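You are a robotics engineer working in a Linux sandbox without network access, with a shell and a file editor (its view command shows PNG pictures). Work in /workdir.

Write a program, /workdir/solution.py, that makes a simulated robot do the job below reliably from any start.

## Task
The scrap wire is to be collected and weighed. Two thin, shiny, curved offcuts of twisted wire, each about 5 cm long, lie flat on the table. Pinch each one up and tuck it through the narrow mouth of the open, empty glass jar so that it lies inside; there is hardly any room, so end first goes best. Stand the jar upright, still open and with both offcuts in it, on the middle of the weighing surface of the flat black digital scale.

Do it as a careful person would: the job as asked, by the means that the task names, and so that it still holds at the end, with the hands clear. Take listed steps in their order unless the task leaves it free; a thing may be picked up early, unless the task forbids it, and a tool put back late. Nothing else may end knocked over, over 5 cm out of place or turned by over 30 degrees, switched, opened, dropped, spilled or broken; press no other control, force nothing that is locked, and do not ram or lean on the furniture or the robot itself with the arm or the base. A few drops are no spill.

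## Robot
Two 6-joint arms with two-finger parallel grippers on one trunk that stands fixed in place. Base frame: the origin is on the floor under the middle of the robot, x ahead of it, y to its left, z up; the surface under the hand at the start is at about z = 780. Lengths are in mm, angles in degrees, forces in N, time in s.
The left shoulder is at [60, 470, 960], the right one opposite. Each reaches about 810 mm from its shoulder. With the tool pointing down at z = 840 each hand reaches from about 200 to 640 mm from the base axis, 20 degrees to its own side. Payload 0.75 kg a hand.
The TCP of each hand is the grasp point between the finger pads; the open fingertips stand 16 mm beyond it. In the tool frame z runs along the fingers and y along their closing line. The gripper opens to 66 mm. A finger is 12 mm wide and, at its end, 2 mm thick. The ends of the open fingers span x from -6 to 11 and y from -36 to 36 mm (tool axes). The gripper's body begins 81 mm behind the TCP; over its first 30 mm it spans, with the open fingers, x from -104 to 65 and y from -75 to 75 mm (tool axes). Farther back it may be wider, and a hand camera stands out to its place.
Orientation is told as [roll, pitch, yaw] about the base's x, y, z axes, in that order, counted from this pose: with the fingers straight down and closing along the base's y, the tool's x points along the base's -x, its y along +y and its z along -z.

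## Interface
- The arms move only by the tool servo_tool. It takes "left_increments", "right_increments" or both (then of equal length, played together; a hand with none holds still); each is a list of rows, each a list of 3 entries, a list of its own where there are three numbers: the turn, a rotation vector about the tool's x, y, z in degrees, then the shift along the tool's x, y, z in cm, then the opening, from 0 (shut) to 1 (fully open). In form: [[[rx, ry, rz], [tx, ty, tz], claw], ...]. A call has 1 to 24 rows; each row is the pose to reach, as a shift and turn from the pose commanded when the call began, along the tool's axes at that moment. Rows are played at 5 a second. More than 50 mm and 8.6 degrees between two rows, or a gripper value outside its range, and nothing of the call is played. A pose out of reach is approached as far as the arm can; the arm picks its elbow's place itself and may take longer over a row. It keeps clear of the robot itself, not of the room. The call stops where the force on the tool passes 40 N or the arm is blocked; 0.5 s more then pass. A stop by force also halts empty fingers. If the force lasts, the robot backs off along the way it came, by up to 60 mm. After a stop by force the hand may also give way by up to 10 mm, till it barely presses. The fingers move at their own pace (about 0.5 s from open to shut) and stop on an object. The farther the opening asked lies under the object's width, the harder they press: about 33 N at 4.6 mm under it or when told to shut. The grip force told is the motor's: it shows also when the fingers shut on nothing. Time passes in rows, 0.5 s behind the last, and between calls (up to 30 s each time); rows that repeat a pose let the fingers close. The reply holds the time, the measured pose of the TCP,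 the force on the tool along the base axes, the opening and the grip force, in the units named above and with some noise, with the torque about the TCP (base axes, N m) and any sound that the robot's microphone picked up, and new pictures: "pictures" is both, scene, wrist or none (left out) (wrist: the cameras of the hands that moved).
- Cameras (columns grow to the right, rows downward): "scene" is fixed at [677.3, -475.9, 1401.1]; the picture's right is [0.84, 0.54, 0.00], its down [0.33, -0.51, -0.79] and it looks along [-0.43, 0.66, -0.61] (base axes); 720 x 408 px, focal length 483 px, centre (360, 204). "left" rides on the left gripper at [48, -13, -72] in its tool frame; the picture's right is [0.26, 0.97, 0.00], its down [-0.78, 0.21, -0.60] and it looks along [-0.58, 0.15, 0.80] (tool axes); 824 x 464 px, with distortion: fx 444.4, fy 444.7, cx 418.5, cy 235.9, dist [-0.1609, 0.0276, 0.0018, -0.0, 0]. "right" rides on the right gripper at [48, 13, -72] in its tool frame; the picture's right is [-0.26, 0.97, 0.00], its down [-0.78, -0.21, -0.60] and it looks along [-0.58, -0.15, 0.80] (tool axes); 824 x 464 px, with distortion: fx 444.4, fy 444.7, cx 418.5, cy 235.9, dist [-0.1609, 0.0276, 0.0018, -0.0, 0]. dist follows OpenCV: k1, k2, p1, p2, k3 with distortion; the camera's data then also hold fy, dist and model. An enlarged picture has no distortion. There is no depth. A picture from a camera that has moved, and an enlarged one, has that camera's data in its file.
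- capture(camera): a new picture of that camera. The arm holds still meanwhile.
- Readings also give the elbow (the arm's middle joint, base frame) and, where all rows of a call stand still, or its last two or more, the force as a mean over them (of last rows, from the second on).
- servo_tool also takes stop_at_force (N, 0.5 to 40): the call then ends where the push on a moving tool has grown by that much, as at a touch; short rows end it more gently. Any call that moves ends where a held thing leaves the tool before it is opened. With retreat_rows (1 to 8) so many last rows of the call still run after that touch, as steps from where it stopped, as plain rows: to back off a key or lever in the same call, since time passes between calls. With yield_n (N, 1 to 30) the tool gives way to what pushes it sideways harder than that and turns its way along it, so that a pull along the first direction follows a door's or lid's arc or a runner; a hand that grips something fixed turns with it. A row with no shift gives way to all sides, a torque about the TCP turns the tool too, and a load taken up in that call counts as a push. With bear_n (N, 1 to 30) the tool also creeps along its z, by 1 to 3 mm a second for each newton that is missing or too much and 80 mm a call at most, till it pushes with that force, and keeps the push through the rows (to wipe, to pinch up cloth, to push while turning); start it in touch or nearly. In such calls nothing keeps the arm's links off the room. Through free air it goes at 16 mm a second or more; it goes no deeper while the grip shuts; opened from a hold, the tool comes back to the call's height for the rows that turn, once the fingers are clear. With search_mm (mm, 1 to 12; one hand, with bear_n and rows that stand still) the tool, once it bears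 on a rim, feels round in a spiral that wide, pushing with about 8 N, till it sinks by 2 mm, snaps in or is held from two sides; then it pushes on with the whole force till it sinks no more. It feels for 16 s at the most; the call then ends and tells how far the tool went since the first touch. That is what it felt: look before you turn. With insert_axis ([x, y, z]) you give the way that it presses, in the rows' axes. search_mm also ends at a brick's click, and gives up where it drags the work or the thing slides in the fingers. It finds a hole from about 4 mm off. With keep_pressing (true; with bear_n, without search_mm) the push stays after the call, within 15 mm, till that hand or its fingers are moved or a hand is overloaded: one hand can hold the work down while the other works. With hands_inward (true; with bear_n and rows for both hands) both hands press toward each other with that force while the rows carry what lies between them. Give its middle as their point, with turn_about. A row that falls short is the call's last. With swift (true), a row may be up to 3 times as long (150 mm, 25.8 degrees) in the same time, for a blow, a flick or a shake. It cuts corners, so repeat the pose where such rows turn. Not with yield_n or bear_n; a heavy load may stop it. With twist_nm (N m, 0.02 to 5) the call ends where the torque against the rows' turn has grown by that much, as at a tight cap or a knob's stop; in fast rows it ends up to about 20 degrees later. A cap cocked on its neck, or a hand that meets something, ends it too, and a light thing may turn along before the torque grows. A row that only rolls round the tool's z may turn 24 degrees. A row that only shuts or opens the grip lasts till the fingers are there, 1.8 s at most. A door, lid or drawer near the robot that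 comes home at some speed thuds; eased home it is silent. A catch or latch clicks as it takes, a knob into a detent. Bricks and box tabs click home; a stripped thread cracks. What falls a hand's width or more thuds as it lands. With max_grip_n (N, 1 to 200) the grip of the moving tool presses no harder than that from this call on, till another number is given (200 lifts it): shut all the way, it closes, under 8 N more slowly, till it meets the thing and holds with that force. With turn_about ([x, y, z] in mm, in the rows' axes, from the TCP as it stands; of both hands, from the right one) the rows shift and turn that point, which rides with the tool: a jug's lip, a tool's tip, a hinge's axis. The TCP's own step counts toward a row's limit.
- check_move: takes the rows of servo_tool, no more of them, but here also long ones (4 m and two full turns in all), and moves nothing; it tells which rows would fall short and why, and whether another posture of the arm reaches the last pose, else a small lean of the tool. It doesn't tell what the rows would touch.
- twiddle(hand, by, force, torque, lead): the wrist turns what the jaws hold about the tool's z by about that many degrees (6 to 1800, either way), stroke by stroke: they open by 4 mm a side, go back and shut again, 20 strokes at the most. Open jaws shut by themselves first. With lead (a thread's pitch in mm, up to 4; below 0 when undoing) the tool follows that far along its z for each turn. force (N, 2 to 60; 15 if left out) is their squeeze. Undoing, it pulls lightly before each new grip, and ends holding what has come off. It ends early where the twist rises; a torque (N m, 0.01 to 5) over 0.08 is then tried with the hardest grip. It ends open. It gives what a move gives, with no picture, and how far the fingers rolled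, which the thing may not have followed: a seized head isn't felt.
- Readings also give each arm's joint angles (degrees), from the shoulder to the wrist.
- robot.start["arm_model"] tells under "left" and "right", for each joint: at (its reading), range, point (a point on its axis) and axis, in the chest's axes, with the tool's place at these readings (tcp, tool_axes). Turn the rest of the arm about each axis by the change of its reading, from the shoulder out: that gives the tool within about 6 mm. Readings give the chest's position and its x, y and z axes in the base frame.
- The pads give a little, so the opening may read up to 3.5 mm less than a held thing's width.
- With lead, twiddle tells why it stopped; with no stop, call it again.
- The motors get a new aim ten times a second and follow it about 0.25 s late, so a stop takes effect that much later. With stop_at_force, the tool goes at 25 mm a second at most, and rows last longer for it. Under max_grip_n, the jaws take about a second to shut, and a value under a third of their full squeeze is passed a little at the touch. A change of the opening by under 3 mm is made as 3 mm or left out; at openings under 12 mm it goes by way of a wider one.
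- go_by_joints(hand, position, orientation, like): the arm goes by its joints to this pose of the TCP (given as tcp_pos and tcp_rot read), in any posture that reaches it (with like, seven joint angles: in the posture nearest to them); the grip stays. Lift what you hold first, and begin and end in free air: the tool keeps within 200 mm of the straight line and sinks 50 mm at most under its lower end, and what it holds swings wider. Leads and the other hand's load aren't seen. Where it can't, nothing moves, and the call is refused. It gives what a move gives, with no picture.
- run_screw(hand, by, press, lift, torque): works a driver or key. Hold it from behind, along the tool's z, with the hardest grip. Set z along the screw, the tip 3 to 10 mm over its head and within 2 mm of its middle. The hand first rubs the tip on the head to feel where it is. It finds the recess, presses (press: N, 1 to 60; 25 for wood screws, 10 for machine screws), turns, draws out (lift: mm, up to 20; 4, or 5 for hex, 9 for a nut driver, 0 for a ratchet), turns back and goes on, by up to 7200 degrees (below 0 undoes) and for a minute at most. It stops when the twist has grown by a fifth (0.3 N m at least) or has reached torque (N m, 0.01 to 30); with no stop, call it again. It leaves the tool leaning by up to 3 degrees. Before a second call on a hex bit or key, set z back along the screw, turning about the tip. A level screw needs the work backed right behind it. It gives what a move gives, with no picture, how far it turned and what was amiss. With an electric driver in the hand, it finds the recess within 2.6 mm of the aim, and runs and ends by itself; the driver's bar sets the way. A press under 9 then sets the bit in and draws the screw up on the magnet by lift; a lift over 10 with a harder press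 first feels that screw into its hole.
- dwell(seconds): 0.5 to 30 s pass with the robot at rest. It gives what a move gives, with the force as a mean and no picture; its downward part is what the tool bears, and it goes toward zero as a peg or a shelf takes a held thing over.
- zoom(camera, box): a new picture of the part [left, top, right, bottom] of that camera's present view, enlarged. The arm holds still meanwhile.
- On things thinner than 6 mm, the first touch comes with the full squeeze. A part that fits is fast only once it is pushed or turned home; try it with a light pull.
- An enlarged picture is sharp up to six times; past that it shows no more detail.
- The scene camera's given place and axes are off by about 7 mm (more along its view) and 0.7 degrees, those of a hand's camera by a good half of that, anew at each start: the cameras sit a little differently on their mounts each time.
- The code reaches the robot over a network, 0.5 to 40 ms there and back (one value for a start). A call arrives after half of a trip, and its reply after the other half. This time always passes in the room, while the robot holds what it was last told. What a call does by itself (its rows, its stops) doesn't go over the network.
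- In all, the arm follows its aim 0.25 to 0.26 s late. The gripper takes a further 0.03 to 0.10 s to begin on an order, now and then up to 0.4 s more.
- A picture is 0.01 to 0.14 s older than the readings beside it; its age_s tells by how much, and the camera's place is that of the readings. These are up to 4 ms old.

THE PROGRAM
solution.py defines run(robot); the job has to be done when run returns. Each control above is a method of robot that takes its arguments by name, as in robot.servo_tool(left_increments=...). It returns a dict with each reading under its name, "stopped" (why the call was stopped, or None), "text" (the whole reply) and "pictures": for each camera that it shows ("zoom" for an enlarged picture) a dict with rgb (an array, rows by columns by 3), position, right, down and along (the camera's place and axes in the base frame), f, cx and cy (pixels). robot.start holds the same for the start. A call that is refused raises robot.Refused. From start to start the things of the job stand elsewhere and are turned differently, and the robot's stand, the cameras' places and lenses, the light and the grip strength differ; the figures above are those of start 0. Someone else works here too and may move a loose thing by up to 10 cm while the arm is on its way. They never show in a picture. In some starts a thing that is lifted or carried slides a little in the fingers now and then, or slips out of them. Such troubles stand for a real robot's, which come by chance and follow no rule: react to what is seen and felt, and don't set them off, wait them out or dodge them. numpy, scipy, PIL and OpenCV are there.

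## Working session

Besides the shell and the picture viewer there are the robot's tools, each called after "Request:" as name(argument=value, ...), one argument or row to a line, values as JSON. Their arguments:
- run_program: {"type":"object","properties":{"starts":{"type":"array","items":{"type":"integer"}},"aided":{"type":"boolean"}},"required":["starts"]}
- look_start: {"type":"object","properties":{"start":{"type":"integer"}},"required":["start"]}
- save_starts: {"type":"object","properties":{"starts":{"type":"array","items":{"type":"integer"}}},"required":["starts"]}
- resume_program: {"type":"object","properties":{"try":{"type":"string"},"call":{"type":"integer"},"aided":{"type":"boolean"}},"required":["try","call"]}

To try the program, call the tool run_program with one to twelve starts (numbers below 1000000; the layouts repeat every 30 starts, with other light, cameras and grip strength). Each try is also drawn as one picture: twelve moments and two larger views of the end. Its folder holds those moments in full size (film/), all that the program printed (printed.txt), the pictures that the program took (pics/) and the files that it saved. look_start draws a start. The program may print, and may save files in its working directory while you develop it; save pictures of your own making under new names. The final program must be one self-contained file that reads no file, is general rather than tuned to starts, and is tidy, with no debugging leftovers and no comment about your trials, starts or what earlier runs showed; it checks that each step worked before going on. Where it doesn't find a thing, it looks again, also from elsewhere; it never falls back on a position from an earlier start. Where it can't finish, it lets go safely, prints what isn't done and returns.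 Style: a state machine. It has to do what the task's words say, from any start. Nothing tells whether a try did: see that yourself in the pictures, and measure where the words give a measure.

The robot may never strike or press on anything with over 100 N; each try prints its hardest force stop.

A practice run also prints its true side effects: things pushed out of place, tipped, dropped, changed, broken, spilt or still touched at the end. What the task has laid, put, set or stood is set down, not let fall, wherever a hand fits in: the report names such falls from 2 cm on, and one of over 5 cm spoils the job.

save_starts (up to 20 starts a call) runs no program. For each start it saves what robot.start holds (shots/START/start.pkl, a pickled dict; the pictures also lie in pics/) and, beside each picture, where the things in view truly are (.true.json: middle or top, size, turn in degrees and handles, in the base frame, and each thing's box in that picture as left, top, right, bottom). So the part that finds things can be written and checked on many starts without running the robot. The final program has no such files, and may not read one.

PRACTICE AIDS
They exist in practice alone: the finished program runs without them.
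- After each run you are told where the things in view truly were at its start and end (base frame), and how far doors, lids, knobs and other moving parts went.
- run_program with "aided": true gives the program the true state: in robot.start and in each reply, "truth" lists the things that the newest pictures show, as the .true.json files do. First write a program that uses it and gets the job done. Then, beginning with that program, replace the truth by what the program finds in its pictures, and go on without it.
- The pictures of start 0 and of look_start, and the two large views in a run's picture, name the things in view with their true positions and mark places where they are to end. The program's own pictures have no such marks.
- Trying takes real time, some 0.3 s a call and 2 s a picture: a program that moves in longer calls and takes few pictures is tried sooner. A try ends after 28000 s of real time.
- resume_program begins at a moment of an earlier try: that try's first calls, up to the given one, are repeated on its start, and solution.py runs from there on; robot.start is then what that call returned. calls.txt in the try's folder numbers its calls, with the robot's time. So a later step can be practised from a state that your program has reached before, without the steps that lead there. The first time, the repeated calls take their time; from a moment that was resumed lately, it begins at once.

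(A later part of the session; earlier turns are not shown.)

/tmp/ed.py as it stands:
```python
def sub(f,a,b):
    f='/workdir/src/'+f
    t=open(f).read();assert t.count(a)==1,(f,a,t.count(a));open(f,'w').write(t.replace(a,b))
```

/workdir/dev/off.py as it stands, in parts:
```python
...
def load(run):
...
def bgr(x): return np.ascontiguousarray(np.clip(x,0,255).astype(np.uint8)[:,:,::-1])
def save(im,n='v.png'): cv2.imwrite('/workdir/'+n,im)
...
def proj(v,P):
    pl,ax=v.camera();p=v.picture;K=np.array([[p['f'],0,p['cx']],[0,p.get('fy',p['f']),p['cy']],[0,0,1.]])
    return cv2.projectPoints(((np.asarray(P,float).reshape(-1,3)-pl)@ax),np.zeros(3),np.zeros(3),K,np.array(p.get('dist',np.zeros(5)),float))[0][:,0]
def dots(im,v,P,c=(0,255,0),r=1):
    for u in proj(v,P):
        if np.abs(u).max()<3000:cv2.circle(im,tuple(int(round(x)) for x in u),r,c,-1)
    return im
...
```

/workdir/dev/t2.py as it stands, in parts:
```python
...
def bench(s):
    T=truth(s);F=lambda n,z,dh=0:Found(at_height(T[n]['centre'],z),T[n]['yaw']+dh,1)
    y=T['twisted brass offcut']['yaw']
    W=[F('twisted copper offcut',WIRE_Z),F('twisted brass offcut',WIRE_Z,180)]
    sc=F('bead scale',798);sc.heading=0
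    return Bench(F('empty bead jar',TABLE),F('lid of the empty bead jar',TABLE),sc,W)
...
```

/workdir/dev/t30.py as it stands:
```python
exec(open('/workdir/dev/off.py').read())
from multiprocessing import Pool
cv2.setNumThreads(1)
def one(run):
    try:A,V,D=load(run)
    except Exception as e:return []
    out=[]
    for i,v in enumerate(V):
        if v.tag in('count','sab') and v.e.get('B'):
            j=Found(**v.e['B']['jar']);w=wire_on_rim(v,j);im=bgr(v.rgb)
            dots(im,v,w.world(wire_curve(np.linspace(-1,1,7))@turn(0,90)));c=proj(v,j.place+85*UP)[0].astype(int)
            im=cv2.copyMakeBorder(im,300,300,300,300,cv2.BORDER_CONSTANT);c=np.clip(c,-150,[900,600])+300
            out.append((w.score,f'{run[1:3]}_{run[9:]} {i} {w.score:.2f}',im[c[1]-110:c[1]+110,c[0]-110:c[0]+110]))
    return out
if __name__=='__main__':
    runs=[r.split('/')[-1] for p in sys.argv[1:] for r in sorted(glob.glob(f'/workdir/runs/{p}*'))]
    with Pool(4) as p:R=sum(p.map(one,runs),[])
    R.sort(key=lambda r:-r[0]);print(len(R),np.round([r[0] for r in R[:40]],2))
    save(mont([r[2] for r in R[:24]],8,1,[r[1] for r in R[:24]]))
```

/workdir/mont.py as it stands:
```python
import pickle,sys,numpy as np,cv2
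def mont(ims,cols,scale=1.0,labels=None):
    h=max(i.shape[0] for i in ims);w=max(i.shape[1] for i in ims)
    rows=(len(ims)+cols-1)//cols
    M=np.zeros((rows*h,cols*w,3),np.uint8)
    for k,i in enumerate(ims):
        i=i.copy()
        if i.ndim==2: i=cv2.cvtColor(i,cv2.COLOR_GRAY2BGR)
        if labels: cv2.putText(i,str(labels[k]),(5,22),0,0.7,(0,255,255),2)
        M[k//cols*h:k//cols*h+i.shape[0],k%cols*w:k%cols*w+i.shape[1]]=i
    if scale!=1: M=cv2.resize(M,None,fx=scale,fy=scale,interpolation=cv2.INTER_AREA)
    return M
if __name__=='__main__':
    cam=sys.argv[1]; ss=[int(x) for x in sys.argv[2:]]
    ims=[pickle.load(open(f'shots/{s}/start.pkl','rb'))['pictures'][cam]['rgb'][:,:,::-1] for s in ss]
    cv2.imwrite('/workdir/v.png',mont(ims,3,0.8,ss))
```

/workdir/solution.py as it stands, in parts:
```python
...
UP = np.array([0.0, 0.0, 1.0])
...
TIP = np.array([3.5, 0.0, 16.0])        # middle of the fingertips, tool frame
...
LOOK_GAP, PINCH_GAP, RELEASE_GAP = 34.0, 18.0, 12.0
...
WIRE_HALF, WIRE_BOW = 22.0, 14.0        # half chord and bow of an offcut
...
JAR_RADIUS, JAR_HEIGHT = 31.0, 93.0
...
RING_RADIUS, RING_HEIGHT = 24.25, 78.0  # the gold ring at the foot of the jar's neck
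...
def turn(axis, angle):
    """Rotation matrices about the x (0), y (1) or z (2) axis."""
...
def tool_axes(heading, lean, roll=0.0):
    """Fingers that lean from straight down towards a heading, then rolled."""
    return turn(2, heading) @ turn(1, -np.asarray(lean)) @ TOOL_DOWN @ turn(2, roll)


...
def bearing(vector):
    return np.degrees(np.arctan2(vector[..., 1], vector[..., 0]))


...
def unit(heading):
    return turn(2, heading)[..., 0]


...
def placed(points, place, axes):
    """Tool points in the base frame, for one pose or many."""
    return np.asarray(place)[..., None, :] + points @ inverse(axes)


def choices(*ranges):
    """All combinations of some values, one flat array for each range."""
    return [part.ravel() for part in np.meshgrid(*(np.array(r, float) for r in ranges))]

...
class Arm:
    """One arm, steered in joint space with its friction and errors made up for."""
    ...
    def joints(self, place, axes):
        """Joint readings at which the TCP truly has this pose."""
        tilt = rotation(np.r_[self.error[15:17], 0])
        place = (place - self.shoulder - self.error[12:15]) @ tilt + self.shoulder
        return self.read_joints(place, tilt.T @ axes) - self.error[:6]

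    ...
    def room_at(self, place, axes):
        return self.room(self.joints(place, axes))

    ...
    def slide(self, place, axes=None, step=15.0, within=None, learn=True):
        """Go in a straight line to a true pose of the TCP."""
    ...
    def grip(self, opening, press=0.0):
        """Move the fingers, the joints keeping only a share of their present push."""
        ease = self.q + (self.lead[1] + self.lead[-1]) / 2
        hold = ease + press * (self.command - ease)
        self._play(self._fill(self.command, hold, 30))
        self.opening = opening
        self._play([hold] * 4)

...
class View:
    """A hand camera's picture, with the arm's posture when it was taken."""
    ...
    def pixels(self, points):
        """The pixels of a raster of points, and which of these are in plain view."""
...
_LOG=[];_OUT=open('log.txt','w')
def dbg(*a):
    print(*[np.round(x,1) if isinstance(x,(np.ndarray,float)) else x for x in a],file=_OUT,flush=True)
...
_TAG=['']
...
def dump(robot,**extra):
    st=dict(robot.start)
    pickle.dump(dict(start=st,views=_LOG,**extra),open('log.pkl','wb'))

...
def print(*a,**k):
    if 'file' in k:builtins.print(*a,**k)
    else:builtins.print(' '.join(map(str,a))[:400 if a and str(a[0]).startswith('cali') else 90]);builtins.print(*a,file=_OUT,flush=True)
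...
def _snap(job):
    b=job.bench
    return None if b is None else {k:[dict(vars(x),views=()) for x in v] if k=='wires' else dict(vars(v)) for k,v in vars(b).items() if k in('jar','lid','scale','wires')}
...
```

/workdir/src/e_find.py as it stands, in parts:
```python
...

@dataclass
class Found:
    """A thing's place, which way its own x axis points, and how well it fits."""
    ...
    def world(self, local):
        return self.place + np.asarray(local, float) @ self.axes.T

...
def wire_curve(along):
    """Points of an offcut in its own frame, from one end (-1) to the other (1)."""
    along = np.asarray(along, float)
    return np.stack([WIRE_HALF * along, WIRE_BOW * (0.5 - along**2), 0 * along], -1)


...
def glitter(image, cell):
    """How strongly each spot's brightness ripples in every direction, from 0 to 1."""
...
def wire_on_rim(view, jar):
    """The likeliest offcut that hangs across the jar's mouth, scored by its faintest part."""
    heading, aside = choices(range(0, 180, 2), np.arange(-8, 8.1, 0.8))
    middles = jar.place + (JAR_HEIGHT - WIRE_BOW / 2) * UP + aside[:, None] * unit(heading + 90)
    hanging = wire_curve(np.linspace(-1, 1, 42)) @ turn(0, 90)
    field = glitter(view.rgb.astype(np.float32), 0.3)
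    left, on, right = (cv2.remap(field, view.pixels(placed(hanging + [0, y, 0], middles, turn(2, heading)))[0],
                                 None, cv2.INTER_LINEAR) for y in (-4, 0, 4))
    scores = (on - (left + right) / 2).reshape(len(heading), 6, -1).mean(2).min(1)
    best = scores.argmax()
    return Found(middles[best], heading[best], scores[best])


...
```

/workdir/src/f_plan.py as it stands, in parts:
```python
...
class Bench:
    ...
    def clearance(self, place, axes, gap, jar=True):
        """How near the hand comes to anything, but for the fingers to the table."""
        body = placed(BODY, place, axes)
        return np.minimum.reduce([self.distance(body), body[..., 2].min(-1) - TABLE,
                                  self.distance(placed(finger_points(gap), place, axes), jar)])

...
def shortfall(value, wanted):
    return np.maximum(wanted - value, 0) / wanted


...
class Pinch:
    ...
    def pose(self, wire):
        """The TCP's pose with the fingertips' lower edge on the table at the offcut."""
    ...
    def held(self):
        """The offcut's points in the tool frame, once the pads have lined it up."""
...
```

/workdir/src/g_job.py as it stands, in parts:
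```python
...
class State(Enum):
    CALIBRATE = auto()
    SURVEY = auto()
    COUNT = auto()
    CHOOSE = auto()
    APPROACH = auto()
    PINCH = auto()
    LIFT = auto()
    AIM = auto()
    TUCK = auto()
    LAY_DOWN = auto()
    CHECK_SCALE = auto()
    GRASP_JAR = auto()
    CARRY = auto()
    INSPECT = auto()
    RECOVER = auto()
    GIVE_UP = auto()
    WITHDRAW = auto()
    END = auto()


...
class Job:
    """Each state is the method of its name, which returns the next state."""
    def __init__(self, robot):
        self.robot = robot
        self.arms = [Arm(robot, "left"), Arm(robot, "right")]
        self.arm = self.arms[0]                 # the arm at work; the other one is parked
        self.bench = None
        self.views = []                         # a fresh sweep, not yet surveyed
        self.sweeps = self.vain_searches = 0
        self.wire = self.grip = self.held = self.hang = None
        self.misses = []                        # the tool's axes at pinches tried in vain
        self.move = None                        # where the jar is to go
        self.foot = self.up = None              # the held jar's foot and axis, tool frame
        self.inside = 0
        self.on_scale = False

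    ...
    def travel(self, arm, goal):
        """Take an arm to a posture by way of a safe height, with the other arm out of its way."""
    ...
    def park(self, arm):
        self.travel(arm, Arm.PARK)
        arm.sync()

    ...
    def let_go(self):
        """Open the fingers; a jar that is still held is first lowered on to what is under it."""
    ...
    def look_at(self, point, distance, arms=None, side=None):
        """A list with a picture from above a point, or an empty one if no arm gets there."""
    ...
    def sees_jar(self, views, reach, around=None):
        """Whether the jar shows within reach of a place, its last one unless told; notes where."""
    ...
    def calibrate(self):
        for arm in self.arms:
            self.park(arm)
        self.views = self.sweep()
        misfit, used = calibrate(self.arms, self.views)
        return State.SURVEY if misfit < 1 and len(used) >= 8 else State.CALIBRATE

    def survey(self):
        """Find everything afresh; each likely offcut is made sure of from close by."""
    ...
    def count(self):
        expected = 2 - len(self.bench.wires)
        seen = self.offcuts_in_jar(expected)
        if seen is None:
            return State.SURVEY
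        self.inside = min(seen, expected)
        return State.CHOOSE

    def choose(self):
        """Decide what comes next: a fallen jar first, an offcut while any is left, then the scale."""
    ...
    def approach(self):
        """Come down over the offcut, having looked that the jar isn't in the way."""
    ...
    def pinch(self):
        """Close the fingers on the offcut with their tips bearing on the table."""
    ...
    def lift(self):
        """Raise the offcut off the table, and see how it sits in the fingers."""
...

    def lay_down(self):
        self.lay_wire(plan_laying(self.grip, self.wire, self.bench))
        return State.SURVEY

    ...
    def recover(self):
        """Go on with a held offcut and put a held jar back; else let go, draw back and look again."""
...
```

View /workdir/v.png

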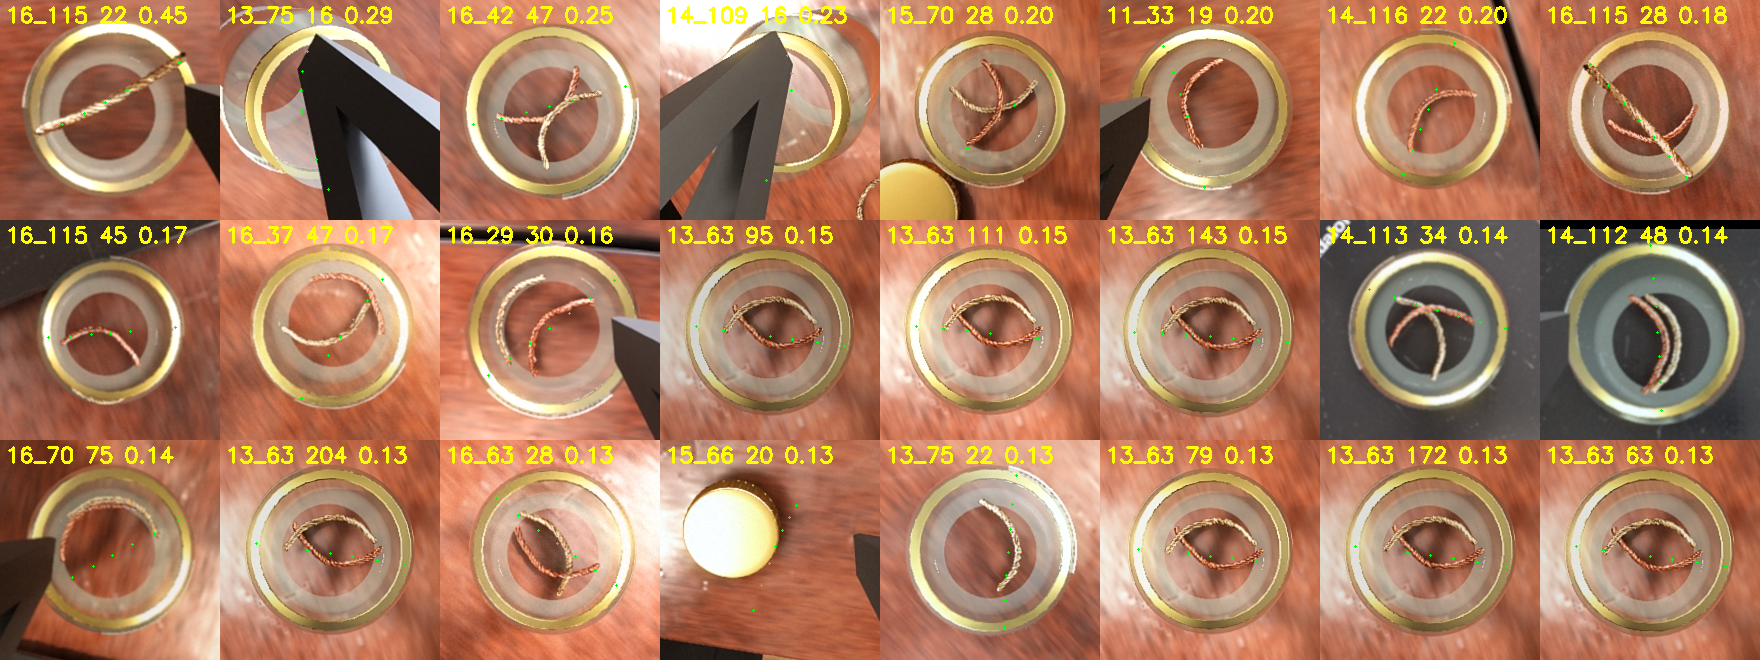

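```bash
cd /workdir; python - <<'E'
exec(open('/tmp/ed.py').read())
sub('e_find.py','''    field = glitter(view.rgb.astype(np.float32), 0.3)
    left, on, right = (cv2.remap(field, view.pixels(placed(hanging + [0, y, 0], middles, turn(2, heading)))[0],
                                 None, cv2.INTER_LINEAR) for y in (-4, 0, 4))
    scores = (on - (left + right) / 2).reshape(len(heading), 6, -1).mean(2).min(1)
''','''    pixels, seen = view.pixels(placed(hanging, middles, turn(2, heading)))
    shown = seen * cv2.remap(glitter(view.rgb.astype(np.float32), 0.4), pixels, None, cv2.INTER_LINEAR)
    scores = shown.reshape(len(heading), 6, -1).mean(2).min(1)
''')
sub('f_plan.py','''@dataclass
class Carry:''','''def plan_freeing(arms, wire, bench):
    """An arm and a pose of its TCP that take an offcut hanging in the mouth by its middle, or None."""
    heading, lean, flip = choices(range(0, 360, 15), range(0, 26, 5), (0, 180))
    axes = tool_axes(heading, lean, heading - wire.heading + flip)
    place = wire.place - (WIRE_BOW / 2 + 2) * UP - axes @ TIP
    clear = bench.clearance(place, axes, RELEASE_GAP, False)
    options = []
    for arm in arms:
        room = np.minimum(arm.room_at(place, axes), arm.room_at(place + 40 * UP, axes))
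        cost = lean / 10 + 3 * shortfall(room, 15)**2
        options += [(cost[i], arm, place[i], axes[i]) for i in np.flatnonzero((room > 0) & (clear > 12))]
    return min(options, key=lambda option: option[0])[1:] if options else None


@dataclass
class Carry:''')
sub('g_job.py','''    LAY_DOWN = auto()
''','''    FREE = auto()
    LAY_DOWN = auto()
''')
sub('g_job.py','''    def lay_down(self):''','''    def free(self):
        """Pinch an offcut that hangs across the mouth, and draw one end off the rim so that it goes in."""
        plan = plan_freeing(self.arms, self.caught, self.bench)
        if plan is None:
            return State.GIVE_UP
        arm, place, axes = plan
        arm.opening = RELEASE_GAP
        self.travel(arm, arm.joints(place + 40 * UP, axes))
        arm.slide(place + 22 * UP, axes, within=1.5)
        arm.slide(place, axes, step=4)
        arm.grip(0)
        place = place + 8 * unit(self.caught.heading)
        arm.slide(place + 14 * UP, axes, step=4, within=2)
        arm.grip(RELEASE_GAP)
        arm.slide(place + 40 * UP, axes)
        return State.COUNT

    def lay_down(self):''')
sub('g_job.py','''        self.misses = []  ''','''        self.caught = None                      # an offcut that hangs across the jar's mouth
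        self.misses = []  ''')
E
python - <<'E'
exec(open('/workdir/dev/off.py').read())
for h,r in((40,10),(100,70)):
    print(bearing(tool_axes(h,15,h-r)[:,0]),bearing(tool_axes(h,15,h-r)[:,1]))
E
python dev/t30.py 011 012 013 014 015 016
cat > dev/x_rim.py <<'E'

def run(robot):
    job=Job(robot);TR=[None]
    def look(self):
        r=self.robot.capture(camera=self.side);v=View(self,r['pictures'][self.side]);TR[0]=r.get('truth')
        _LOG.append(dict(side=self.side,q=v.q,gap=v.gap,picture=v.picture,error=self.error.copy(),tag=_TAG[0],truth=r.get('truth')));return v
    Arm.look=look
    def zs():return [t['centre'][2] for t in TR[0] if 'offcut' in t['name']]
    def top(name,d=135,side=None):
        _TAG[0]='sab';vs=job.look_at(job.bench.jar.place+JAR_HEIGHT*UP,d,side=side)
        if not vs:return None
        job.sees_jar(vs,100);_LOG[-1]['B']=_snap(job);w=wire_on_rim(vs[0],job.bench.jar);print(name,zs(),round(float(w.score),2));return w
    try:
        job.calibrate();job.survey();job.count()
        for n in range(5):
            try:
                b=job.bench
                if not b.wires:
                    job.survey();b=job.bench
                    if not b.wires:break
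                s=job.choose()
                if s is not State.APPROACH or job.approach() is not State.PINCH:job.survey();continue
                job.pinch()
                if job.lift() is not State.AIM:job.recover();job.survey();continue
                b.wires=[w for w in b.wires if w is not job.wire]
                arm=job.arm;job.sees_jar(job.look_at(b.jar.place+RING_HEIGHT*UP,260,[arm]),130)
                ax0=arm.pose()[1];best=None
                for h in range(0,360,10):
                    ax=turn(2,h)@job.grip.axes;W=job.held@ax.T;pl=b.jar.place+(JAR_HEIGHT+4)*UP-(W[0]+W[-1])/2
                    room=min(arm.room_at(pl,ax),arm.room_at(pl+30*UP,ax))
                    if b.clearance(pl,ax,12,False)>12 and (best is None or room>best[0]):best=room,pl,ax
                room,pl,ax=best
                job.travel(arm,arm.joints(pl+30*UP,ax));arm.slide(pl+10*UP,ax,within=0.8);arm.slide(pl,ax,step=3,within=0.8);arm.grip(10);arm.slide(pl+30*UP,ax,step=8)
                w=top('laid')
                for k in range(3):
                    if max(zs(),default=0)<850:break
                    top(' far',160);top(' side',160,120*k)
                    job.caught=w;s=job.free();w=top(' freed '+s.name)
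                job.inside=sum(790<z<850 for z in zs())
            except Blocked as e:
                print('blocked',e);job.let_go();job.park(job.arm);job.survey()
    except Exception:dbg(traceback.format_exc());raise
    finally:dump(robot,errors=[a.error for a in job.arms],B=_snap(job))
E
./build.sh; cat dev/x_rim.py >> solution.py; python -m py_compile solution.py
```

```text
-170.86747779067437 100.8525737359718
-110.86747779067437 160.8525737359718
266 [0.99 0.96 0.55 0.53 0.48 0.47 0.45 0.44 0.44 0.44 0.43 0.43 0.41 0.41 0.41 0.4  0.4  0.39 0.39 0.39 0.38 0.38 0.37 0.37 0.35 0.35 0.35 0.35 0.34 0.34 0.33 0.33 0.33 0.33 0.33 0.32 0.32 0.32 0.31 0.31]
```

Request:
run_program(
  starts=[115,103,0,2,8,29],
  aided=true,
)

```text
start 115: the program ran to its end; ended at 294 s after 174 calls; force stops 0; side effects: none; picture: runs/022_start115/film.png
truly, at the start (base frame, mm): twisted copper offcut middle [508.0, -110.0, 781.0], turned -88.0 degrees; empty bead jar middle [443.0, 17.0, 826.0], turned 131.0 degrees; twisted brass offcut middle [440.0, -178.0, 781.0], turned -111.0 degrees; bead scale pan top [438.0, 200.0, 798.0], turned -90.0 degrees; lid of the empty bead jar middle [320.0, -150.0, 787.0], turned -90.0 degrees; bead scale tare button middle [334.0, 145.0, 799.0], slid to -0.0 (shut 0.0, open 2.0); bead scale middle [420.0, 200.0, 789.0], turned -90.0 degrees; tree pendant in its resin mould middle [605.0, -95.0, 786.0], turned -90.0 degrees; coiler crank middle [605.0, 262.0, 899.0], turned to 0.0 degrees (shut 0.0, open 360.0); lacy copper tree middle [651.0, -339.0, 846.0], turned -90.0 degrees; pliers middle [671.0, -18.0, 788.0], turned 0.0 degrees
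truly, at the end (base frame, mm): 
truly, parts that move: bead scale tare button slides from 0 (shut) to 2 (open) mm: -0 at the start, -0 to -0 on the way, -0 at the end; coiler crank turns from 0 (shut) to 360 (open) degrees: 0 at the start, 0 to 0 on the way, 0 at the end; coiler reel turns from 0 (shut) to 360 (open) degrees: 0 at the start, 0 to 0 on the way, 0 at the end; turntable switch slides from 0 (shut) to 16 (open) mm: 0 at the start, 0 to 0 on the way, 0 at the end
laid [781.0, 871.0] 0.93
 far [781.0, 871.0] 0.94
 side [781.0, 871.0] 0.97
 freed COUNT [781.0, 871.0] 1.0
 far [781.0, 871.0] 0.99
 side [781.0, 871.0] 0.99
 freed COUNT [] 0.23
laid [871.0, 785.0] 0.97
 far [871.0, 785.0] 0.97
 side [871.0, 785.0] 0.96
 freed COUNT [] 0.99

start 103: the program ran to its end; ended at 560 s after 325 calls; force stops 0; side effects: none; picture: runs/022_start103/film.png
truly, at the start (base frame, mm): twisted copper offcut middle [457.0, -65.0, 781.0], turned 105.0 degrees; empty bead jar middle [515.0, 81.0, 826.0], turned 127.0 degrees; twisted brass offcut middle [310.0, 66.0, 781.0], turned 50.0 degrees; bead scale pan top [438.0, 250.0, 798.0], turned -90.0 degrees; lid of the empty bead jar middle [320.0, -100.0, 787.0], turned -90.0 degrees; bead scale tare button middle [334.0, 195.0, 799.0], slid to -0.0 (shut 0.0, open 2.0); bead scale middle [420.0, 250.0, 789.0], turned -90.0 degrees; coiler crank middle [605.0, 312.0, 899.0], turned to 0.0 degrees (shut 0.0, open 360.0); tree pendant in its resin mould middle [605.0, -45.0, 786.0], turned -90.0 degrees
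truly, at the end (base frame, mm): twisted copper offcut middle [472.0, -67.0, 781.0], turned 71.0 degrees; empty bead jar middle [515.0, 81.0, 826.0], turned 130.0 degrees; twisted brass offcut middle [512.0, 78.0, 785.0], turned 114.0 degrees; bead scale pan top [438.0, 250.0, 798.0], turned -90.0 degrees; tree pendant in its resin mould middle [605.0, -45.0, 786.0], turned -90.0 degrees; lid of the empty bead jar middle [320.0, -100.0, 787.0], turned -90.0 degrees; pliers middle [671.0, 32.0, 788.0], turned 0.0 degrees; half-twisted copper tree middle [710.0, -55.0, 845.0], turned -90.0 degrees; lacy copper tree middle [651.0, -289.0, 846.0], turned -90.0 degrees; bead scale tare button middle [334.0, 195.0, 799.0], slid to -0.0 (shut 0.0, open 2.0); coiler crank middle [605.0, 312.0, 899.0], turned to 0.0 degrees (shut 0.0, open 360.0); bead scale middle [420.0, 250.0, 789.0], turned -90.0 degrees; trailing bead plant middle [603.0, -397.0, 837.0], turned -90.0 degrees; bead dish middle [700.0, 200.0, 806.0], turned -90.0 degrees; olive pebble tree middle [738.0, -316.0, 850.0], turned -90.0 degrees; tiered copper tree middle [822.0, -223.0, 883.0], turned -90.0 degrees
truly, parts that move: bead scale tare button slides from 0 (shut) to 2 (open) mm: -0 at the start, -0 to -0 on the way, -0 at the end; coiler crank turns from 0 (shut) to 360 (open) degrees: 0 at the start, 0 to 0 on the way, 0 at the end; coiler reel turns from 0 (shut) to 360 (open) degrees: 0 at the start, 0 to 0 on the way, 0 at the end; turntable switch slides from 0 (shut) to 16 (open) mm: 0 at the start, 0 to 0 on the way, 0 at the end
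laid [781.0, 871.0] 0.97
 far [781.0, 871.0] 0.94
 side [781.0, 871.0] 0.93
 freed COUNT [781.0, 871.0] 0.43
 far [781.0, 871.0] 0.71
 side [781.0, 871.0] 0.98
 freed COUNT [781.0, 871.0] 0.38
 far [781.0, 871.0] 0.77
 side [781.0, 871.0] 0.95
 freed COUNT [781.0, 785.0] 0.14
blocked out of reach
blocked out of reach
blocked out of reach
blocked out of reach

start 0: the program ran to its end; ended at 544 s after 293 calls; force stops 0; side effects: none; picture: runs/022_start0/film.png
truly, at the start (base frame, mm): twisted copper offcut middle [507.0, -66.0, 781.0], turned -25.0 degrees; empty bead jar middle [509.0, 105.0, 826.0], turned 4.0 degrees; twisted brass offcut middle [340.0, 38.0, 781.0], turned 6.0 degrees; bead scale pan top [438.0, 250.0, 798.0], turned -90.0 degrees; lid of the empty bead jar middle [320.0, -100.0, 787.0], turned -90.0 degrees; bead scale tare button middle [334.0, 195.0, 799.0], slid to -0.0 (shut 0.0, open 2.0); bead scale middle [420.0, 250.0, 789.0], turned -90.0 degrees; coiler crank middle [605.0, 312.0, 899.0], turned to 0.0 degrees (shut 0.0, open 360.0); tree pendant in its resin mould middle [605.0, -45.0, 786.0], turned -90.0 degrees
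truly, at the end (base frame, mm): twisted copper offcut middle [495.0, -65.0, 781.0], turned -25.0 degrees; empty bead jar middle [509.0, 105.0, 826.0], turned 4.0 degrees; twisted brass offcut middle [511.0, 100.0, 785.0], turned -173.0 degrees; bead scale pan top [438.0, 250.0, 798.0], turned -90.0 degrees; bead scale middle [420.0, 250.0, 789.0], turned -90.0 degrees; pliers middle [671.0, 32.0, 788.0], turned 0.0 degrees; bead scale tare button middle [334.0, 195.0, 799.0], slid to -0.0 (shut 0.0, open 2.0); tree pendant in its resin mould middle [605.0, -45.0, 786.0], turned -90.0 degrees; coiler crank middle [605.0, 312.0, 899.0], turned to 0.0 degrees (shut 0.0, open 360.0); bead dish middle [700.0, 200.0, 806.0], turned -90.0 degrees; half-twisted copper tree middle [710.0, -55.0, 845.0], turned -90.0 degrees; lid of the empty bead jar middle [320.0, -100.0, 787.0], turned -90.0 degrees; trailing bead plant middle [603.0, -397.0, 837.0], turned -90.0 degrees; coiler reel middle [678.0, 400.0, 820.0], turned to 0.0 degrees (shut 0.0, open 360.0); flat copper tree middle [608.0, -511.0, 821.0], turned -90.0 degrees; lid of the jar of blue glass beads middle [840.0, 245.0, 869.0], turned -90.0 degrees
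truly, parts that move: bead scale tare button slides from 0 (shut) to 2 (open) mm: -0 at the start, -0 to -0 on the way, -0 at the end; coiler crank turns from 0 (shut) to 360 (open) degrees: 0 at the start, 0 to 0 on the way, 0 at the end; coiler reel turns from 0 (shut) to 360 (open) degrees: 0 at the start, 0 to 0 on the way, 0 at the end; turntable switch slides from 0 (shut) to 16 (open) mm: 0 at the start, 0 to 0 on the way, 0 at the end; turntable plate turns from 0 (shut) to 360 (open) degrees: 0 at the start, 0 to 0 on the way, 0 at the end
blocked out of reach
blocked out of reach
blocked out of reach
blocked out of reach
laid [781.0, 871.0] 0.93
 far [781.0, 871.0] 0.91
 side [781.0, 871.0] 0.86
 freed COUNT [781.0, 785.0] 0.11

start 2: the program ran to its end; ended at 583 s after 324 calls; force stops 0; side effects: none; picture: runs/022_start2/film.png
truly, at the start (base frame, mm): twisted copper offcut middle [509.0, -239.0, 781.0], turned -136.0 degrees; empty bead jar middle [520.0, 28.0, 826.0], turned -151.0 degrees; twisted brass offcut middle [395.0, 5.0, 781.0], turned -70.0 degrees; bead scale pan top [438.0, 200.0, 798.0], turned -90.0 degrees; lid of the empty bead jar middle [320.0, -150.0, 787.0], turned -90.0 degrees; bead scale tare button middle [334.0, 145.0, 799.0], slid to -0.0 (shut 0.0, open 2.0); bead scale middle [420.0, 200.0, 789.0], turned -90.0 degrees; tree pendant in its resin mould middle [605.0, -95.0, 786.0], turned -90.0 degrees; coiler crank middle [605.0, 262.0, 899.0], turned to 0.0 degrees (shut 0.0, open 360.0); lacy copper tree middle [651.0, -339.0, 846.0], turned -90.0 degrees
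truly, at the end (base frame, mm): twisted copper offcut middle [524.0, 32.0, 785.0], turned -47.0 degrees; empty bead jar middle [520.0, 28.0, 826.0], turned -151.0 degrees; twisted brass offcut middle [525.0, 28.0, 787.0], turned -91.0 degrees; bead scale pan top [438.0, 200.0, 798.0], turned -90.0 degrees; lid of the empty bead jar middle [320.0, -150.0, 787.0], turned -90.0 degrees; tree pendant in its resin mould middle [605.0, -95.0, 786.0], turned -90.0 degrees; pliers middle [671.0, -18.0, 788.0], turned 0.0 degrees; bead scale tare button middle [334.0, 145.0, 799.0], slid to -0.0 (shut 0.0, open 2.0); half-twisted copper tree middle [710.0, -105.0, 845.0], turned -90.0 degrees; lacy copper tree middle [651.0, -339.0, 846.0], turned -90.0 degrees; coiler crank middle [605.0, 262.0, 899.0], turned to 0.0 degrees (shut 0.0, open 360.0); bead scale middle [420.0, 200.0, 789.0], turned -90.0 degrees; dusting brush middle [605.0, 630.0, 788.0], turned -90.0 degrees; trailing bead plant middle [603.0, -447.0, 837.0], turned -90.0 degrees; coiler reel middle [678.0, 350.0, 820.0], turned to 0.0 degrees (shut 0.0, open 360.0); turquoise sapling set in fresh resin middle [688.0, 519.0, 830.0], turned -90.0 degrees
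truly, parts that move: bead scale tare button slides from 0 (shut) to 2 (open) mm: -0 at the start, -0 to -0 on the way, -0 at the end; coiler crank turns from 0 (shut) to 360 (open) degrees: 0 at the start, 0 to 0 on the way, 0 at the end; coiler reel turns from 0 (shut) to 360 (open) degrees: 0 at the start, 0 to 0 on the way, 0 at the end; turntable switch slides from 0 (shut) to 16 (open) mm: 0 at the start, 0 to 0 on the way, 0 at the end; turntable plate turns from 0 (shut) to 360 (open) degrees: 0 at the start, 0 to 0 on the way, 0 at the end
blocked out of reach
laid [785.0, 871.0] 0.91
 far [785.0, 871.0] 0.9
 freed COUNT [785.0, 787.0] 0.14

start 8: the program ran to its end; ended at 353 s after 215 calls; force stops 0; side effects: none; picture: runs/022_start8/film.png
truly, at the start (base frame, mm): twisted copper offcut middle [493.0, -30.0, 781.0], turned -109.0 degrees; empty bead jar middle [330.0, 68.0, 826.0], turned -66.0 degrees; twisted brass offcut middle [410.0, -64.0, 781.0], turned 45.0 degrees; bead scale pan top [438.0, 250.0, 798.0], turned -90.0 degrees; lid of the empty bead jar middle [320.0, -100.0, 787.0], turned -90.0 degrees; bead scale tare button middle [334.0, 195.0, 799.0], slid to -0.0 (shut 0.0, open 2.0); bead scale middle [420.0, 250.0, 789.0], turned -90.0 degrees; coiler crank middle [605.0, 312.0, 899.0], turned to 0.0 degrees (shut 0.0, open 360.0); tree pendant in its resin mould middle [605.0, -45.0, 786.0], turned -90.0 degrees
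truly, at the end (base frame, mm): twisted copper offcut middle [328.0, 72.0, 785.0], turned -80.0 degrees; empty bead jar middle [329.0, 69.0, 826.0], turned -61.0 degrees; twisted brass offcut middle [329.0, 70.0, 871.0], turned 90.0 degrees; bead scale pan top [438.0, 250.0, 798.0], turned -90.0 degrees; lid of the empty bead jar middle [320.0, -100.0, 787.0], turned -90.0 degrees; tree pendant in its resin mould middle [605.0, -45.0, 786.0], turned -90.0 degrees; lacy copper tree middle [651.0, -289.0, 846.0], turned -90.0 degrees; coiler crank middle [605.0, 312.0, 899.0], turned to 0.0 degrees (shut 0.0, open 360.0); pliers middle [671.0, 32.0, 788.0], turned 0.0 degrees; half-twisted copper tree middle [710.0, -55.0, 845.0], turned -90.0 degrees; trailing bead plant middle [603.0, -397.0, 837.0], turned -90.0 degrees; bead scale middle [420.0, 250.0, 789.0], turned -90.0 degrees; olive pebble tree middle [738.0, -316.0, 850.0], turned -90.0 degrees; bead scale tare button middle [334.0, 195.0, 799.0], slid to -0.0 (shut 0.0, open 2.0); coiler reel middle [678.0, 400.0, 820.0], turned to 0.0 degrees (shut 0.0, open 360.0); dusting brush middle [605.0, 680.0, 788.0], turned -90.0 degrees
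truly, parts that move: bead scale tare button slides from 0 (shut) to 2 (open) mm: -0 at the start, -0 to -0 on the way, -0 at the end; coiler crank turns from 0 (shut) to 360 (open) degrees: 0 at the start, 0 to 0 on the way, 0 at the end; coiler reel turns from 0 (shut) to 360 (open) degrees: 0 at the start, 0 to 0 on the way, 0 at the end; turntable switch slides from 0 (shut) to 16 (open) mm: 0 at the start, 0 to 0 on the way, 0 at the end
laid [781.0, 871.0] 0.53
 far [781.0, 871.0] 0.68
 side [781.0, 871.0] 0.98
 freed COUNT [781.0, 871.0] 1.0
 far [781.0, 871.0] 0.99
 side [781.0, 871.0] 0.97
 freed COUNT [781.0, 871.0] 0.99
 far [781.0, 871.0] 0.98
 side [781.0, 871.0] 0.85
 freed COUNT [781.0, 871.0] 0.99
laid [872.0, 871.0] 0.99
 far [872.0, 871.0] 0.99
 side [872.0, 871.0] 1.0
 freed COUNT [871.0, 871.0] 1.0
 far [871.0, 871.0] 0.99
 side [871.0, 871.0] 0.99
 freed COUNT [785.0, 871.0] 0.99
 far [785.0, 871.0] 0.99
 side [785.0, 871.0] 0.97
 freed COUNT [785.0, 871.0] 0.99

start 29: the program ran to its end; ended at 347 s after 224 calls; force stops 0; side effects: none; picture: runs/022_start29/film.png
truly, at the start (base frame, mm): twisted copper offcut middle [415.0, -150.0, 781.0], turned 36.0 degrees; empty bead jar middle [522.0, -59.0, 826.0], turned -88.0 degrees; twisted brass offcut middle [487.0, 46.0, 781.0], turned 141.0 degrees; bead scale pan top [438.0, 250.0, 798.0], turned -90.0 degrees; lid of the empty bead jar middle [320.0, -100.0, 787.0], turned -90.0 degrees; bead scale tare button middle [334.0, 195.0, 799.0], slid to -0.0 (shut 0.0, open 2.0); bead scale middle [420.0, 250.0, 789.0], turned -90.0 degrees; coiler crank middle [605.0, 312.0, 899.0], turned to 0.0 degrees (shut 0.0, open 360.0); tree pendant in its resin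 mould middle [605.0, -45.0, 786.0], turned -90.0 degrees
truly, at the end (base frame, mm): twisted copper offcut middle [520.0, -53.0, 873.0], turned 20.0 degrees; empty bead jar middle [522.0, -58.0, 826.0], turned -88.0 degrees; twisted brass offcut middle [522.0, -60.0, 871.0], turned 92.0 degrees; bead scale pan top [438.0, 250.0, 798.0], turned -90.0 degrees; lid of the empty bead jar middle [320.0, -100.0, 787.0], turned -90.0 degrees; tree pendant in its resin mould middle [605.0, -45.0, 786.0], turned -90.0 degrees; lacy copper tree middle [651.0, -289.0, 846.0], turned -90.0 degrees; coiler crank middle [605.0, 312.0, 899.0], turned to 0.0 degrees (shut 0.0, open 360.0); pliers middle [671.0, 32.0, 788.0], turned 0.0 degrees; half-twisted copper tree middle [710.0, -55.0, 845.0], turned -90.0 degrees; trailing bead plant middle [603.0, -397.0, 837.0], turned -90.0 degrees; bead scale middle [420.0, 250.0, 789.0], turned -90.0 degrees; olive pebble tree middle [738.0, -316.0, 850.0], turned -90.0 degrees; bead scale tare button middle [334.0, 195.0, 799.0], slid to -0.0 (shut 0.0, open 2.0); coiler reel middle [678.0, 400.0, 820.0], turned to 0.0 degrees (shut 0.0, open 360.0); dusting brush middle [605.0, 680.0, 788.0], turned -90.0 degrees
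truly, parts that move: bead scale tare button slides from 0 (shut) to 2 (open) mm: -0 at the start, -0 to -0 on the way, -0 at the end; coiler crank turns from 0 (shut) to 360 (open) degrees: 0 at the start, 0 to 0 on the way, 0 at the end; coiler reel turns from 0 (shut) to 360 (open) degrees: 0 at the start, 0 to 0 on the way, 0 at the end; turntable switch slides from 0 (shut) to 16 (open) mm: 0 at the start, 0 to 0 on the way, 0 at the end
laid [781.0, 871.0] 0.96
 far [781.0, 871.0] 0.95
 side [781.0, 871.0] 0.86
 freed COUNT [781.0, 871.0] 0.95
 far [781.0, 871.0] 0.9
 side [781.0, 871.0] 0.96
 freed COUNT [781.0, 871.0] 0.98
 far [781.0, 871.0] 0.94
 side [781.0, 871.0] 0.97
 freed COUNT [781.0, 871.0] 0.97
laid [872.0, 871.0] 0.96
 far [872.0, 871.0] 0.92
 side [872.0, 871.0] 0.92
 freed COUNT [873.0, 871.0] 0.96
 far [873.0, 871.0] 0.95
 side [873.0, 871.0] 0.97
 freed COUNT [872.0, 871.0] 0.96
 far [872.0, 871.0] 0.94
 side [872.0, 871.0] 0.94
 freed COUNT [873.0, 871.0] 0.99
```

```bash
cd /workdir; grep -A9 '== free' runs/022_start29/log.txt | head -24 | cut -c1-170; echo; grep -A9 '== free' runs/022_start115/log.txt | head -24 | cut -c1-170; echo; grep -B7 -m1 'blocked' runs/022_start0/log.txt | cut -c1-190; python dev/t30.py 022_start115 022_start103 022_start8
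```

```text
== free inside 0
    r 16 tcp [513.7 -66.5 902.6] q [ 42.8  47.   47.7  -3.1  69.9 116.9] lead [ 0.1 -0.9 -0.6 -0.1  0.   0.2] gap 12.0 F [13. 11.  4.] t 141.8
    r 2 tcp [515.7 -64.6 895.3] q [ 42.7  47.1  49.1  -3.1  67.5 117.2] lead [ 0.2 -1.   0.3 -0.1 -0.6 -0.1] gap 12.0 F [4. 4. 4.] t 142.7
    r 7 tcp [516.4 -63.2 877.2] q [ 42.8  47.6  51.5  -3.1  63.9 117.1] lead [ 0.1 -0.5  0.6 -0.2 -0.6 -0. ] gap 12.0 F [6. 4. 8.] t 144.6
    r 1 tcp [516.8 -62.9 876.8] q [ 42.8  47.6  51.7  -3.2  63.6 117.2] lead [-0.  -1.3 -0.3  0.1  0.1  0. ] gap 11.8 F [11. 11.  4.] t 145.4
    r 4 tcp [516.8 -63.2 876.2] q [ 42.7  47.6  51.9  -3.1  63.3 117.1] lead [ 0.1 -1.2 -0.5 -0.   0.3  0.1] gap 1.6 F [18. 17.  6.] t 146.7
    r 5 tcp [513.9 -57.5 888.3] q [ 43.4  47.9  48.9  -3.4  66.4 117.8] lead [ 0.2 -0.3 -1.3 -0.1  0.6  0.3] gap 1.6 F [-20. -21.  -4.] t 148.2
    r 1 tcp [514.  -57.5 890. ] q [ 43.4  47.7  49.   -3.4  66.4 117.8] lead [ 0.  -1.1 -0.3 -0.1 -0.1  0.1] gap 1.6 F [-10.  -9.  -1.] t 148.9
    r 4 tcp [514.  -57.2 890.1] q [ 43.4  47.7  49.   -3.3  66.3 117.8] lead [ 0.1 -1.1 -0.3 -0.2 -0.   0.1] gap 11.6 F [-10.  -8.  -1.] t 150.5
    r 3 tcp [513.9 -58.8 907.5] q [ 43.4  47.7  45.6  -3.4  70.5 117.7] lead [ 0.1 -1.1 -2.  -0.   1.2 -0.4] gap 11.6 F [-10. -10.  -6.] t 151.6
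--
== free inside 0
    r 10 tcp [514.5 -66.1 912.1] q [ 42.6  46.1  47.7  -2.8  69.9 127.1] lead [-0.1 -0.4  0.   0.1 -0.3  0.1] gap 12.0 F [5. 4. 7.] t 161.4
    r 3 tcp [514.7 -65.6 892.4] q [ 42.8  46.7  50.3  -3.4  66.6 127.1] lead [ 0.2 -0.5 -0.1 -0.2 -0.   0.1] gap 12.0 F [6. 5. 6.] t 162.6
    r 7 tcp [514.1 -62.6 877.8] q [ 43.   47.3  52.1  -3.1  63.8 127.3] lead [ 0.1 -0.1  0.5  0.2 -0.4  0.3] gap 11.6 F [ 5.  5. 10.] t 164.5
    r 1 tcp [513.6 -63.  878. ] q [ 42.9  47.3  52.1  -3.   64.  127.3] lead [ 0.1 -1.4 -0.4 -0.2 -0.1  0.1] gap 11.8 F [-15. -14.  -3.] t 165.2
    r 4 tcp [513.7 -63.  878.3] q [ 42.9  47.3  52.   -3.   64.  127.3] lead [ 0.1 -1.4 -0.4 -0.2 -0.2  0.1] gap 1.8 F [-1.  1.  0.] t 166.8
    r 4 tcp [514.3 -57.  887.5] q [ 43.5  48.3  48.2  -3.5  66.9 127.8] lead [ 0.3 -0.4 -1.  -0.3  0.4  0.3] gap 1.8 F [-21. -22.  -4.] t 168.1
    r 1 tcp [514.4 -56.9 888.5] q [ 43.4  48.4  47.8  -3.4  67.2 127.8] lead [ 0.1 -1.5 -0.  -0.2 -0.3  0.2] gap 1.8 F [-4. -2. -0.] t 168.8
    r 4 tcp [514.3 -57.1 885.9] q [ 43.5  48.4  48.4  -3.5  66.6 127.9] lead [ 0.1 -1.5 -0.6 -0.1  0.3  0.1] gap 11.8 F [14. 14.  3.] t 170.3
    r 3 tcp [511.4 -57.9 908.2] q [ 43.5  47.7  45.3  -3.   71.2 127.4] lead [ 0.  -2.4 -1.7  0.1  0.6 -0.1] gap 11.8 F [-2. -0. -8.] t 171.4
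--
== free inside 0
    r 14 tcp [515.8 -65.3 910.6] q [ 42.8  46.5  47.2  -3.3  69.9 128.8] lead [ 0.2 -0.3 -0.2 -0.2 -0.1  0.2] gap 12.0 F [-3. -4.  2.] t 181.5

== free inside 0
    l 12 tcp [376.8  51.1 910.6] q [ 52.5  37.9  62.1   1.1  78.  101.2] lead [ 0.1 -0.5  0.2 -0.1 -0.3  0.1] gap 11.8 F [ 4. -5.  6.] t 134.4
    l 3 tcp [375.8  49.5 895.6] q [ 52.6  38.4  64.    1.5  75.1 101. ] lead [ 0.1 -0.4  0.4  0.2 -0.5 -0.2] gap 11.8 F [ 3. -5.  5.] t 135.5
    l 7 tcp [375.8  49.1 873.6] q [ 52.6  39.6  66.2   1.4  71.6 100.8] lead [ 0.1 -0.4  0.4 -0.3 -0.4 -0.1] gap 11.8 F [ 3. -5.  8.] t 137.5
    l 1 tcp [375.8  48.7 873.5] q [ 52.6  39.7  66.2   1.5  71.6 100.8] lead [ 0.  -1.1 -0.3 -0.1 -0.   0.2] gap 11.8 F [ 6. -9.  3.] t 138.2
    l 4 tcp [375.9  48.5 873.2] q [ 52.6  39.6  66.2   1.5  71.4 100.8] lead [-0.  -1.1 -0.4 -0.1  0.1  0.2] gap 1.7 F [ 6. -8.  3.] t 139.8
    l 6 tcp [381.6  56.7 879.9] q [ 51.7  39.5  65.1   1.1  73.8 100. ] lead [-0.2 -2.9 -0.5 -0.  -0.2 -0.1] gap 1.7 F [-2.  2. -9.] t 141.6
    l 1 tcp [381.8  56.4 879.9] q [ 51.7  39.5  65.1   1.2  73.7 100. ] lead [ 0.  -1.1 -0.4 -0.1 -0.1  0.1] gap 1.7 F [-5.  5. -2.] t 142.3
    l 4 tcp [382.3  56.6 880.1] q [ 51.7  39.6  65.    1.   73.8 100. ] lead [-0.  -1.1 -0.3  0.1 -0.2  0.1] gap 11.5 F [-4.  7. -1.] t 143.8
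    l 4 tcp [381.5  54.6 907.3] q [51.8 38.3 62.   1.4 77.9 99.9] lead [-0.1 -3.  -0.2  0.2 -0.5  0.2] gap 11.5 F [ 6. -7. -6.] t 145.2
--
== free inside 0
    l 12 tcp [373.1  53.3 911.9] q [52.8 36.5 64.2  1.  76.7 95.6] lead [ 0.  -0.3 -0.1  0.1 -0.1 -0.1] gap 12.0 F [ 3. -4.  7.] t 155.1
    l 3 tcp [372.9  52.3 895.1] q [52.7 37.3 66.1  1.3 73.9 94.9] lead [-0.2 -0.2 -0.2  0.4  0.1 -0.2] gap 12.0 F [ 2. -4.  6.] t 156.3
    l 7 tcp [372.5  52.3 873.5] q [52.6 38.8 67.7  1.8 71.1 95.2] lead [-0.1 -0.4  0.1 -0.1 -0.3  0.3] gap 12.0 F [ 1. -2.  6.] t 158.2
    l 1 tcp [372.5  51.7 873.5] q [52.6 38.8 67.8  1.8 70.9 95.2] lead [-0.  -1.4 -0.4 -0.   0.2 -0. ] gap 12.0 F [  9. -12.   2.] t 159.0
    l 4 tcp [372.4  51.6 873.5] q [52.6 38.8 67.8  1.8 70.9 95.3] lead [-0.  -1.4 -0.4 -0.   0.2 -0. ] gap 1.7 F [ 2. -2.  0.] t 160.5
    l 6 tcp [379.   58.8 884.6] q [51.8 38.1 66.8  1.2 73.  94.3] lead [-0.2 -2.9 -0.5 -0.  -0.2 -0.4] gap 1.7 F [-3.  2. -8.] t 162.3
    l 1 tcp [379.8  58.3 884.8] q [51.7 38.1 66.8  1.3 72.9 94.2] lead [ 0.1 -1.5 -0.3 -0.1 -0.   0.2] gap 1.7 F [  8. -10.   1.] t 163.1
    l 4 tcp [379.6  58.2 884.8] q [51.7 38.1 66.8  1.3 72.9 94.2] lead [ 0.  -1.5 -0.3 -0.1 -0.   0.1] gap 11.8 F [ 0.  0. -2.] t 164.4
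    l 3 tcp [379.2  59.  910.5] q [51.8 36.5 64.6  1.1 76.6 94.4] lead [-0.  -2.7 -1.   0.1  0.2 -0. ] gap 11.8 F [-1.  2. -8.] t 165.6
--
== free inside 0
    l 11 tcp [372.1  54.9 912.7] q [ 52.7  36.3  64.5   1.2  77.  107.2] lead [ 0.1 -0.3  0.2 -0.1 -0.4  0.2] gap 12.3 F [ 4. -4.  7.] t 228.5

== pinch inside 0
    r 2 tcp [488. -63. 801.] q [  48.4   43.9   78.1  -25.9   36.  -127. ] lead [-0.2 -0.5  0.1 -0.3 -0.9  0.1] gap 18.1 F [-2. -2.  5.] t 110.9
    r 5 tcp [488.5 -61.8 795.3] q [  48.4   44.5   78.3  -26.8   34.6 -126. ] lead [-0.2  0.4 -0.1 -0.5 -1.   0.4] gap 17.6 F [-8. -7. 13.] t 112.4
    r 1 tcp [489.2 -61.1 795.2] q [  48.5   44.6   78.3  -27.5   34.4 -125.2] lead [-0.3  0.  -0.1  0.3 -0.6 -0.5] gap 17.8 F [-7. -5. 10.] t 113.2
    r 4 tcp [489.9 -60.6 795.3] q [  48.4   44.6   78.4  -27.6   34.  -125.1] lead [-0.2  0.  -0.2  0.4 -0.2 -0.6] gap 1.5 F [-2.  1.  8.] t 114.7
== lift inside 0
    r 4 tcp [489.2 -62.6 808.9] q [  48.3   43.2   77.8  -25.2   36.7 -128.2] lead [-0.1 -2.8 -0.5 -0.3 -0.1  0.3] gap 1.5 F [ 1.  2. -9.] t 116.1
blocked out of reach
44 [1.   1.   1.   1.   0.99 0.99 0.99 0.99 0.99 0.99 0.99 0.99 0.99 0.99 0.99 0.99 0.99 0.98 0.98 0.98 0.97 0.97 0.97 0.97 0.97 0.97 0.96 0.95 0.94 0.94 0.93 0.93 0.85 0.77 0.71 0.68 0.53 0.43 0.38 0.23]
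```

```bash
cd /workdir; cat > dev/t31.py <<'E'
exec(open('/workdir/dev/off.py').read())
from multiprocessing import Pool
cv2.setNumThreads(1)
def one(run):
    try:A,V,D=load(run)
    except Exception as e:return []
    out=[]
    for i,v in enumerate(V):
        if v.tag in('count','sab') and v.e.get('B'):
            T=v.e.get('truth');pos=(run=='016_start115' and 22<=i<=30)
            if T is not None:
                z=[t['centre'][2] for t in T if 'offcut' in t['name']];pos=max(z)>850 if z else None
            j=Found(**v.e['B']['jar']);w=wire_on_rim(v,j);im=bgr(v.rgb)
            dots(im,v,w.world(wire_curve(0))[None]);c=proj(v,j.place+85*UP)[0].astype(int)
            im=cv2.copyMakeBorder(im,300,300,300,300,cv2.BORDER_CONSTANT);c=np.clip(c,-150,[900,600])+300
            out.append((w.score,f'{run[1:3]}_{run[9:]} {i} {w.score:.2f}',im[c[1]-110:c[1]+110,c[0]-110:c[0]+110],pos))
    return out
if __name__=='__main__':
    runs=[r.split('/')[-1] for p in sys.argv[1:] for r in sorted(glob.glob(f'/workdir/runs/{p}*'))]
    with Pool(4) as p:R=sum(p.map(one,runs),[])
    R.sort(key=lambda r:-r[0]);P=[r for r in R if r[3]][::-1];N=[r for r in R if r[3]==False];U=[r for r in R if r[3] is None]
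    print('pos',len(P),np.round([r[0] for r in P[:16]],2));print('neg',len(N),np.round([r[0] for r in N[:16]],2))
    S=P[:8]+(U+N)[:8]
    save(mont([r[2] for r in S],8,1,[r[1] for r in S]))
E
python dev/t31.py 011 012 013 014 015 016 022; tail -5 runs/022_start115/calls.txt | cut -c1-200; ls runs/022_start115/film
```

```text
pos 65 [0.38 0.43 0.53 0.68 0.71 0.77 0.85 0.86 0.86 0.9  0.9  0.91 0.91 0.92 0.92 0.93]
neg 273 [0.55 0.53 0.48 0.47 0.45 0.44 0.44 0.44 0.43 0.43 0.41 0.41 0.41 0.4  0.4  0.39]
170 287.9 s capture
171 291.1 s servo_tool
172 291.1 s capture
173 294.3 s servo_tool
174 294.4 s capture
00_0s.png
01_19s.png
02_37s.png
03_54s.png
04_83s.png
05_104s.png
06_126s.png
07_150s.png
08_180s.png
09_218s.png
10_257s.png
11_294s.png
```

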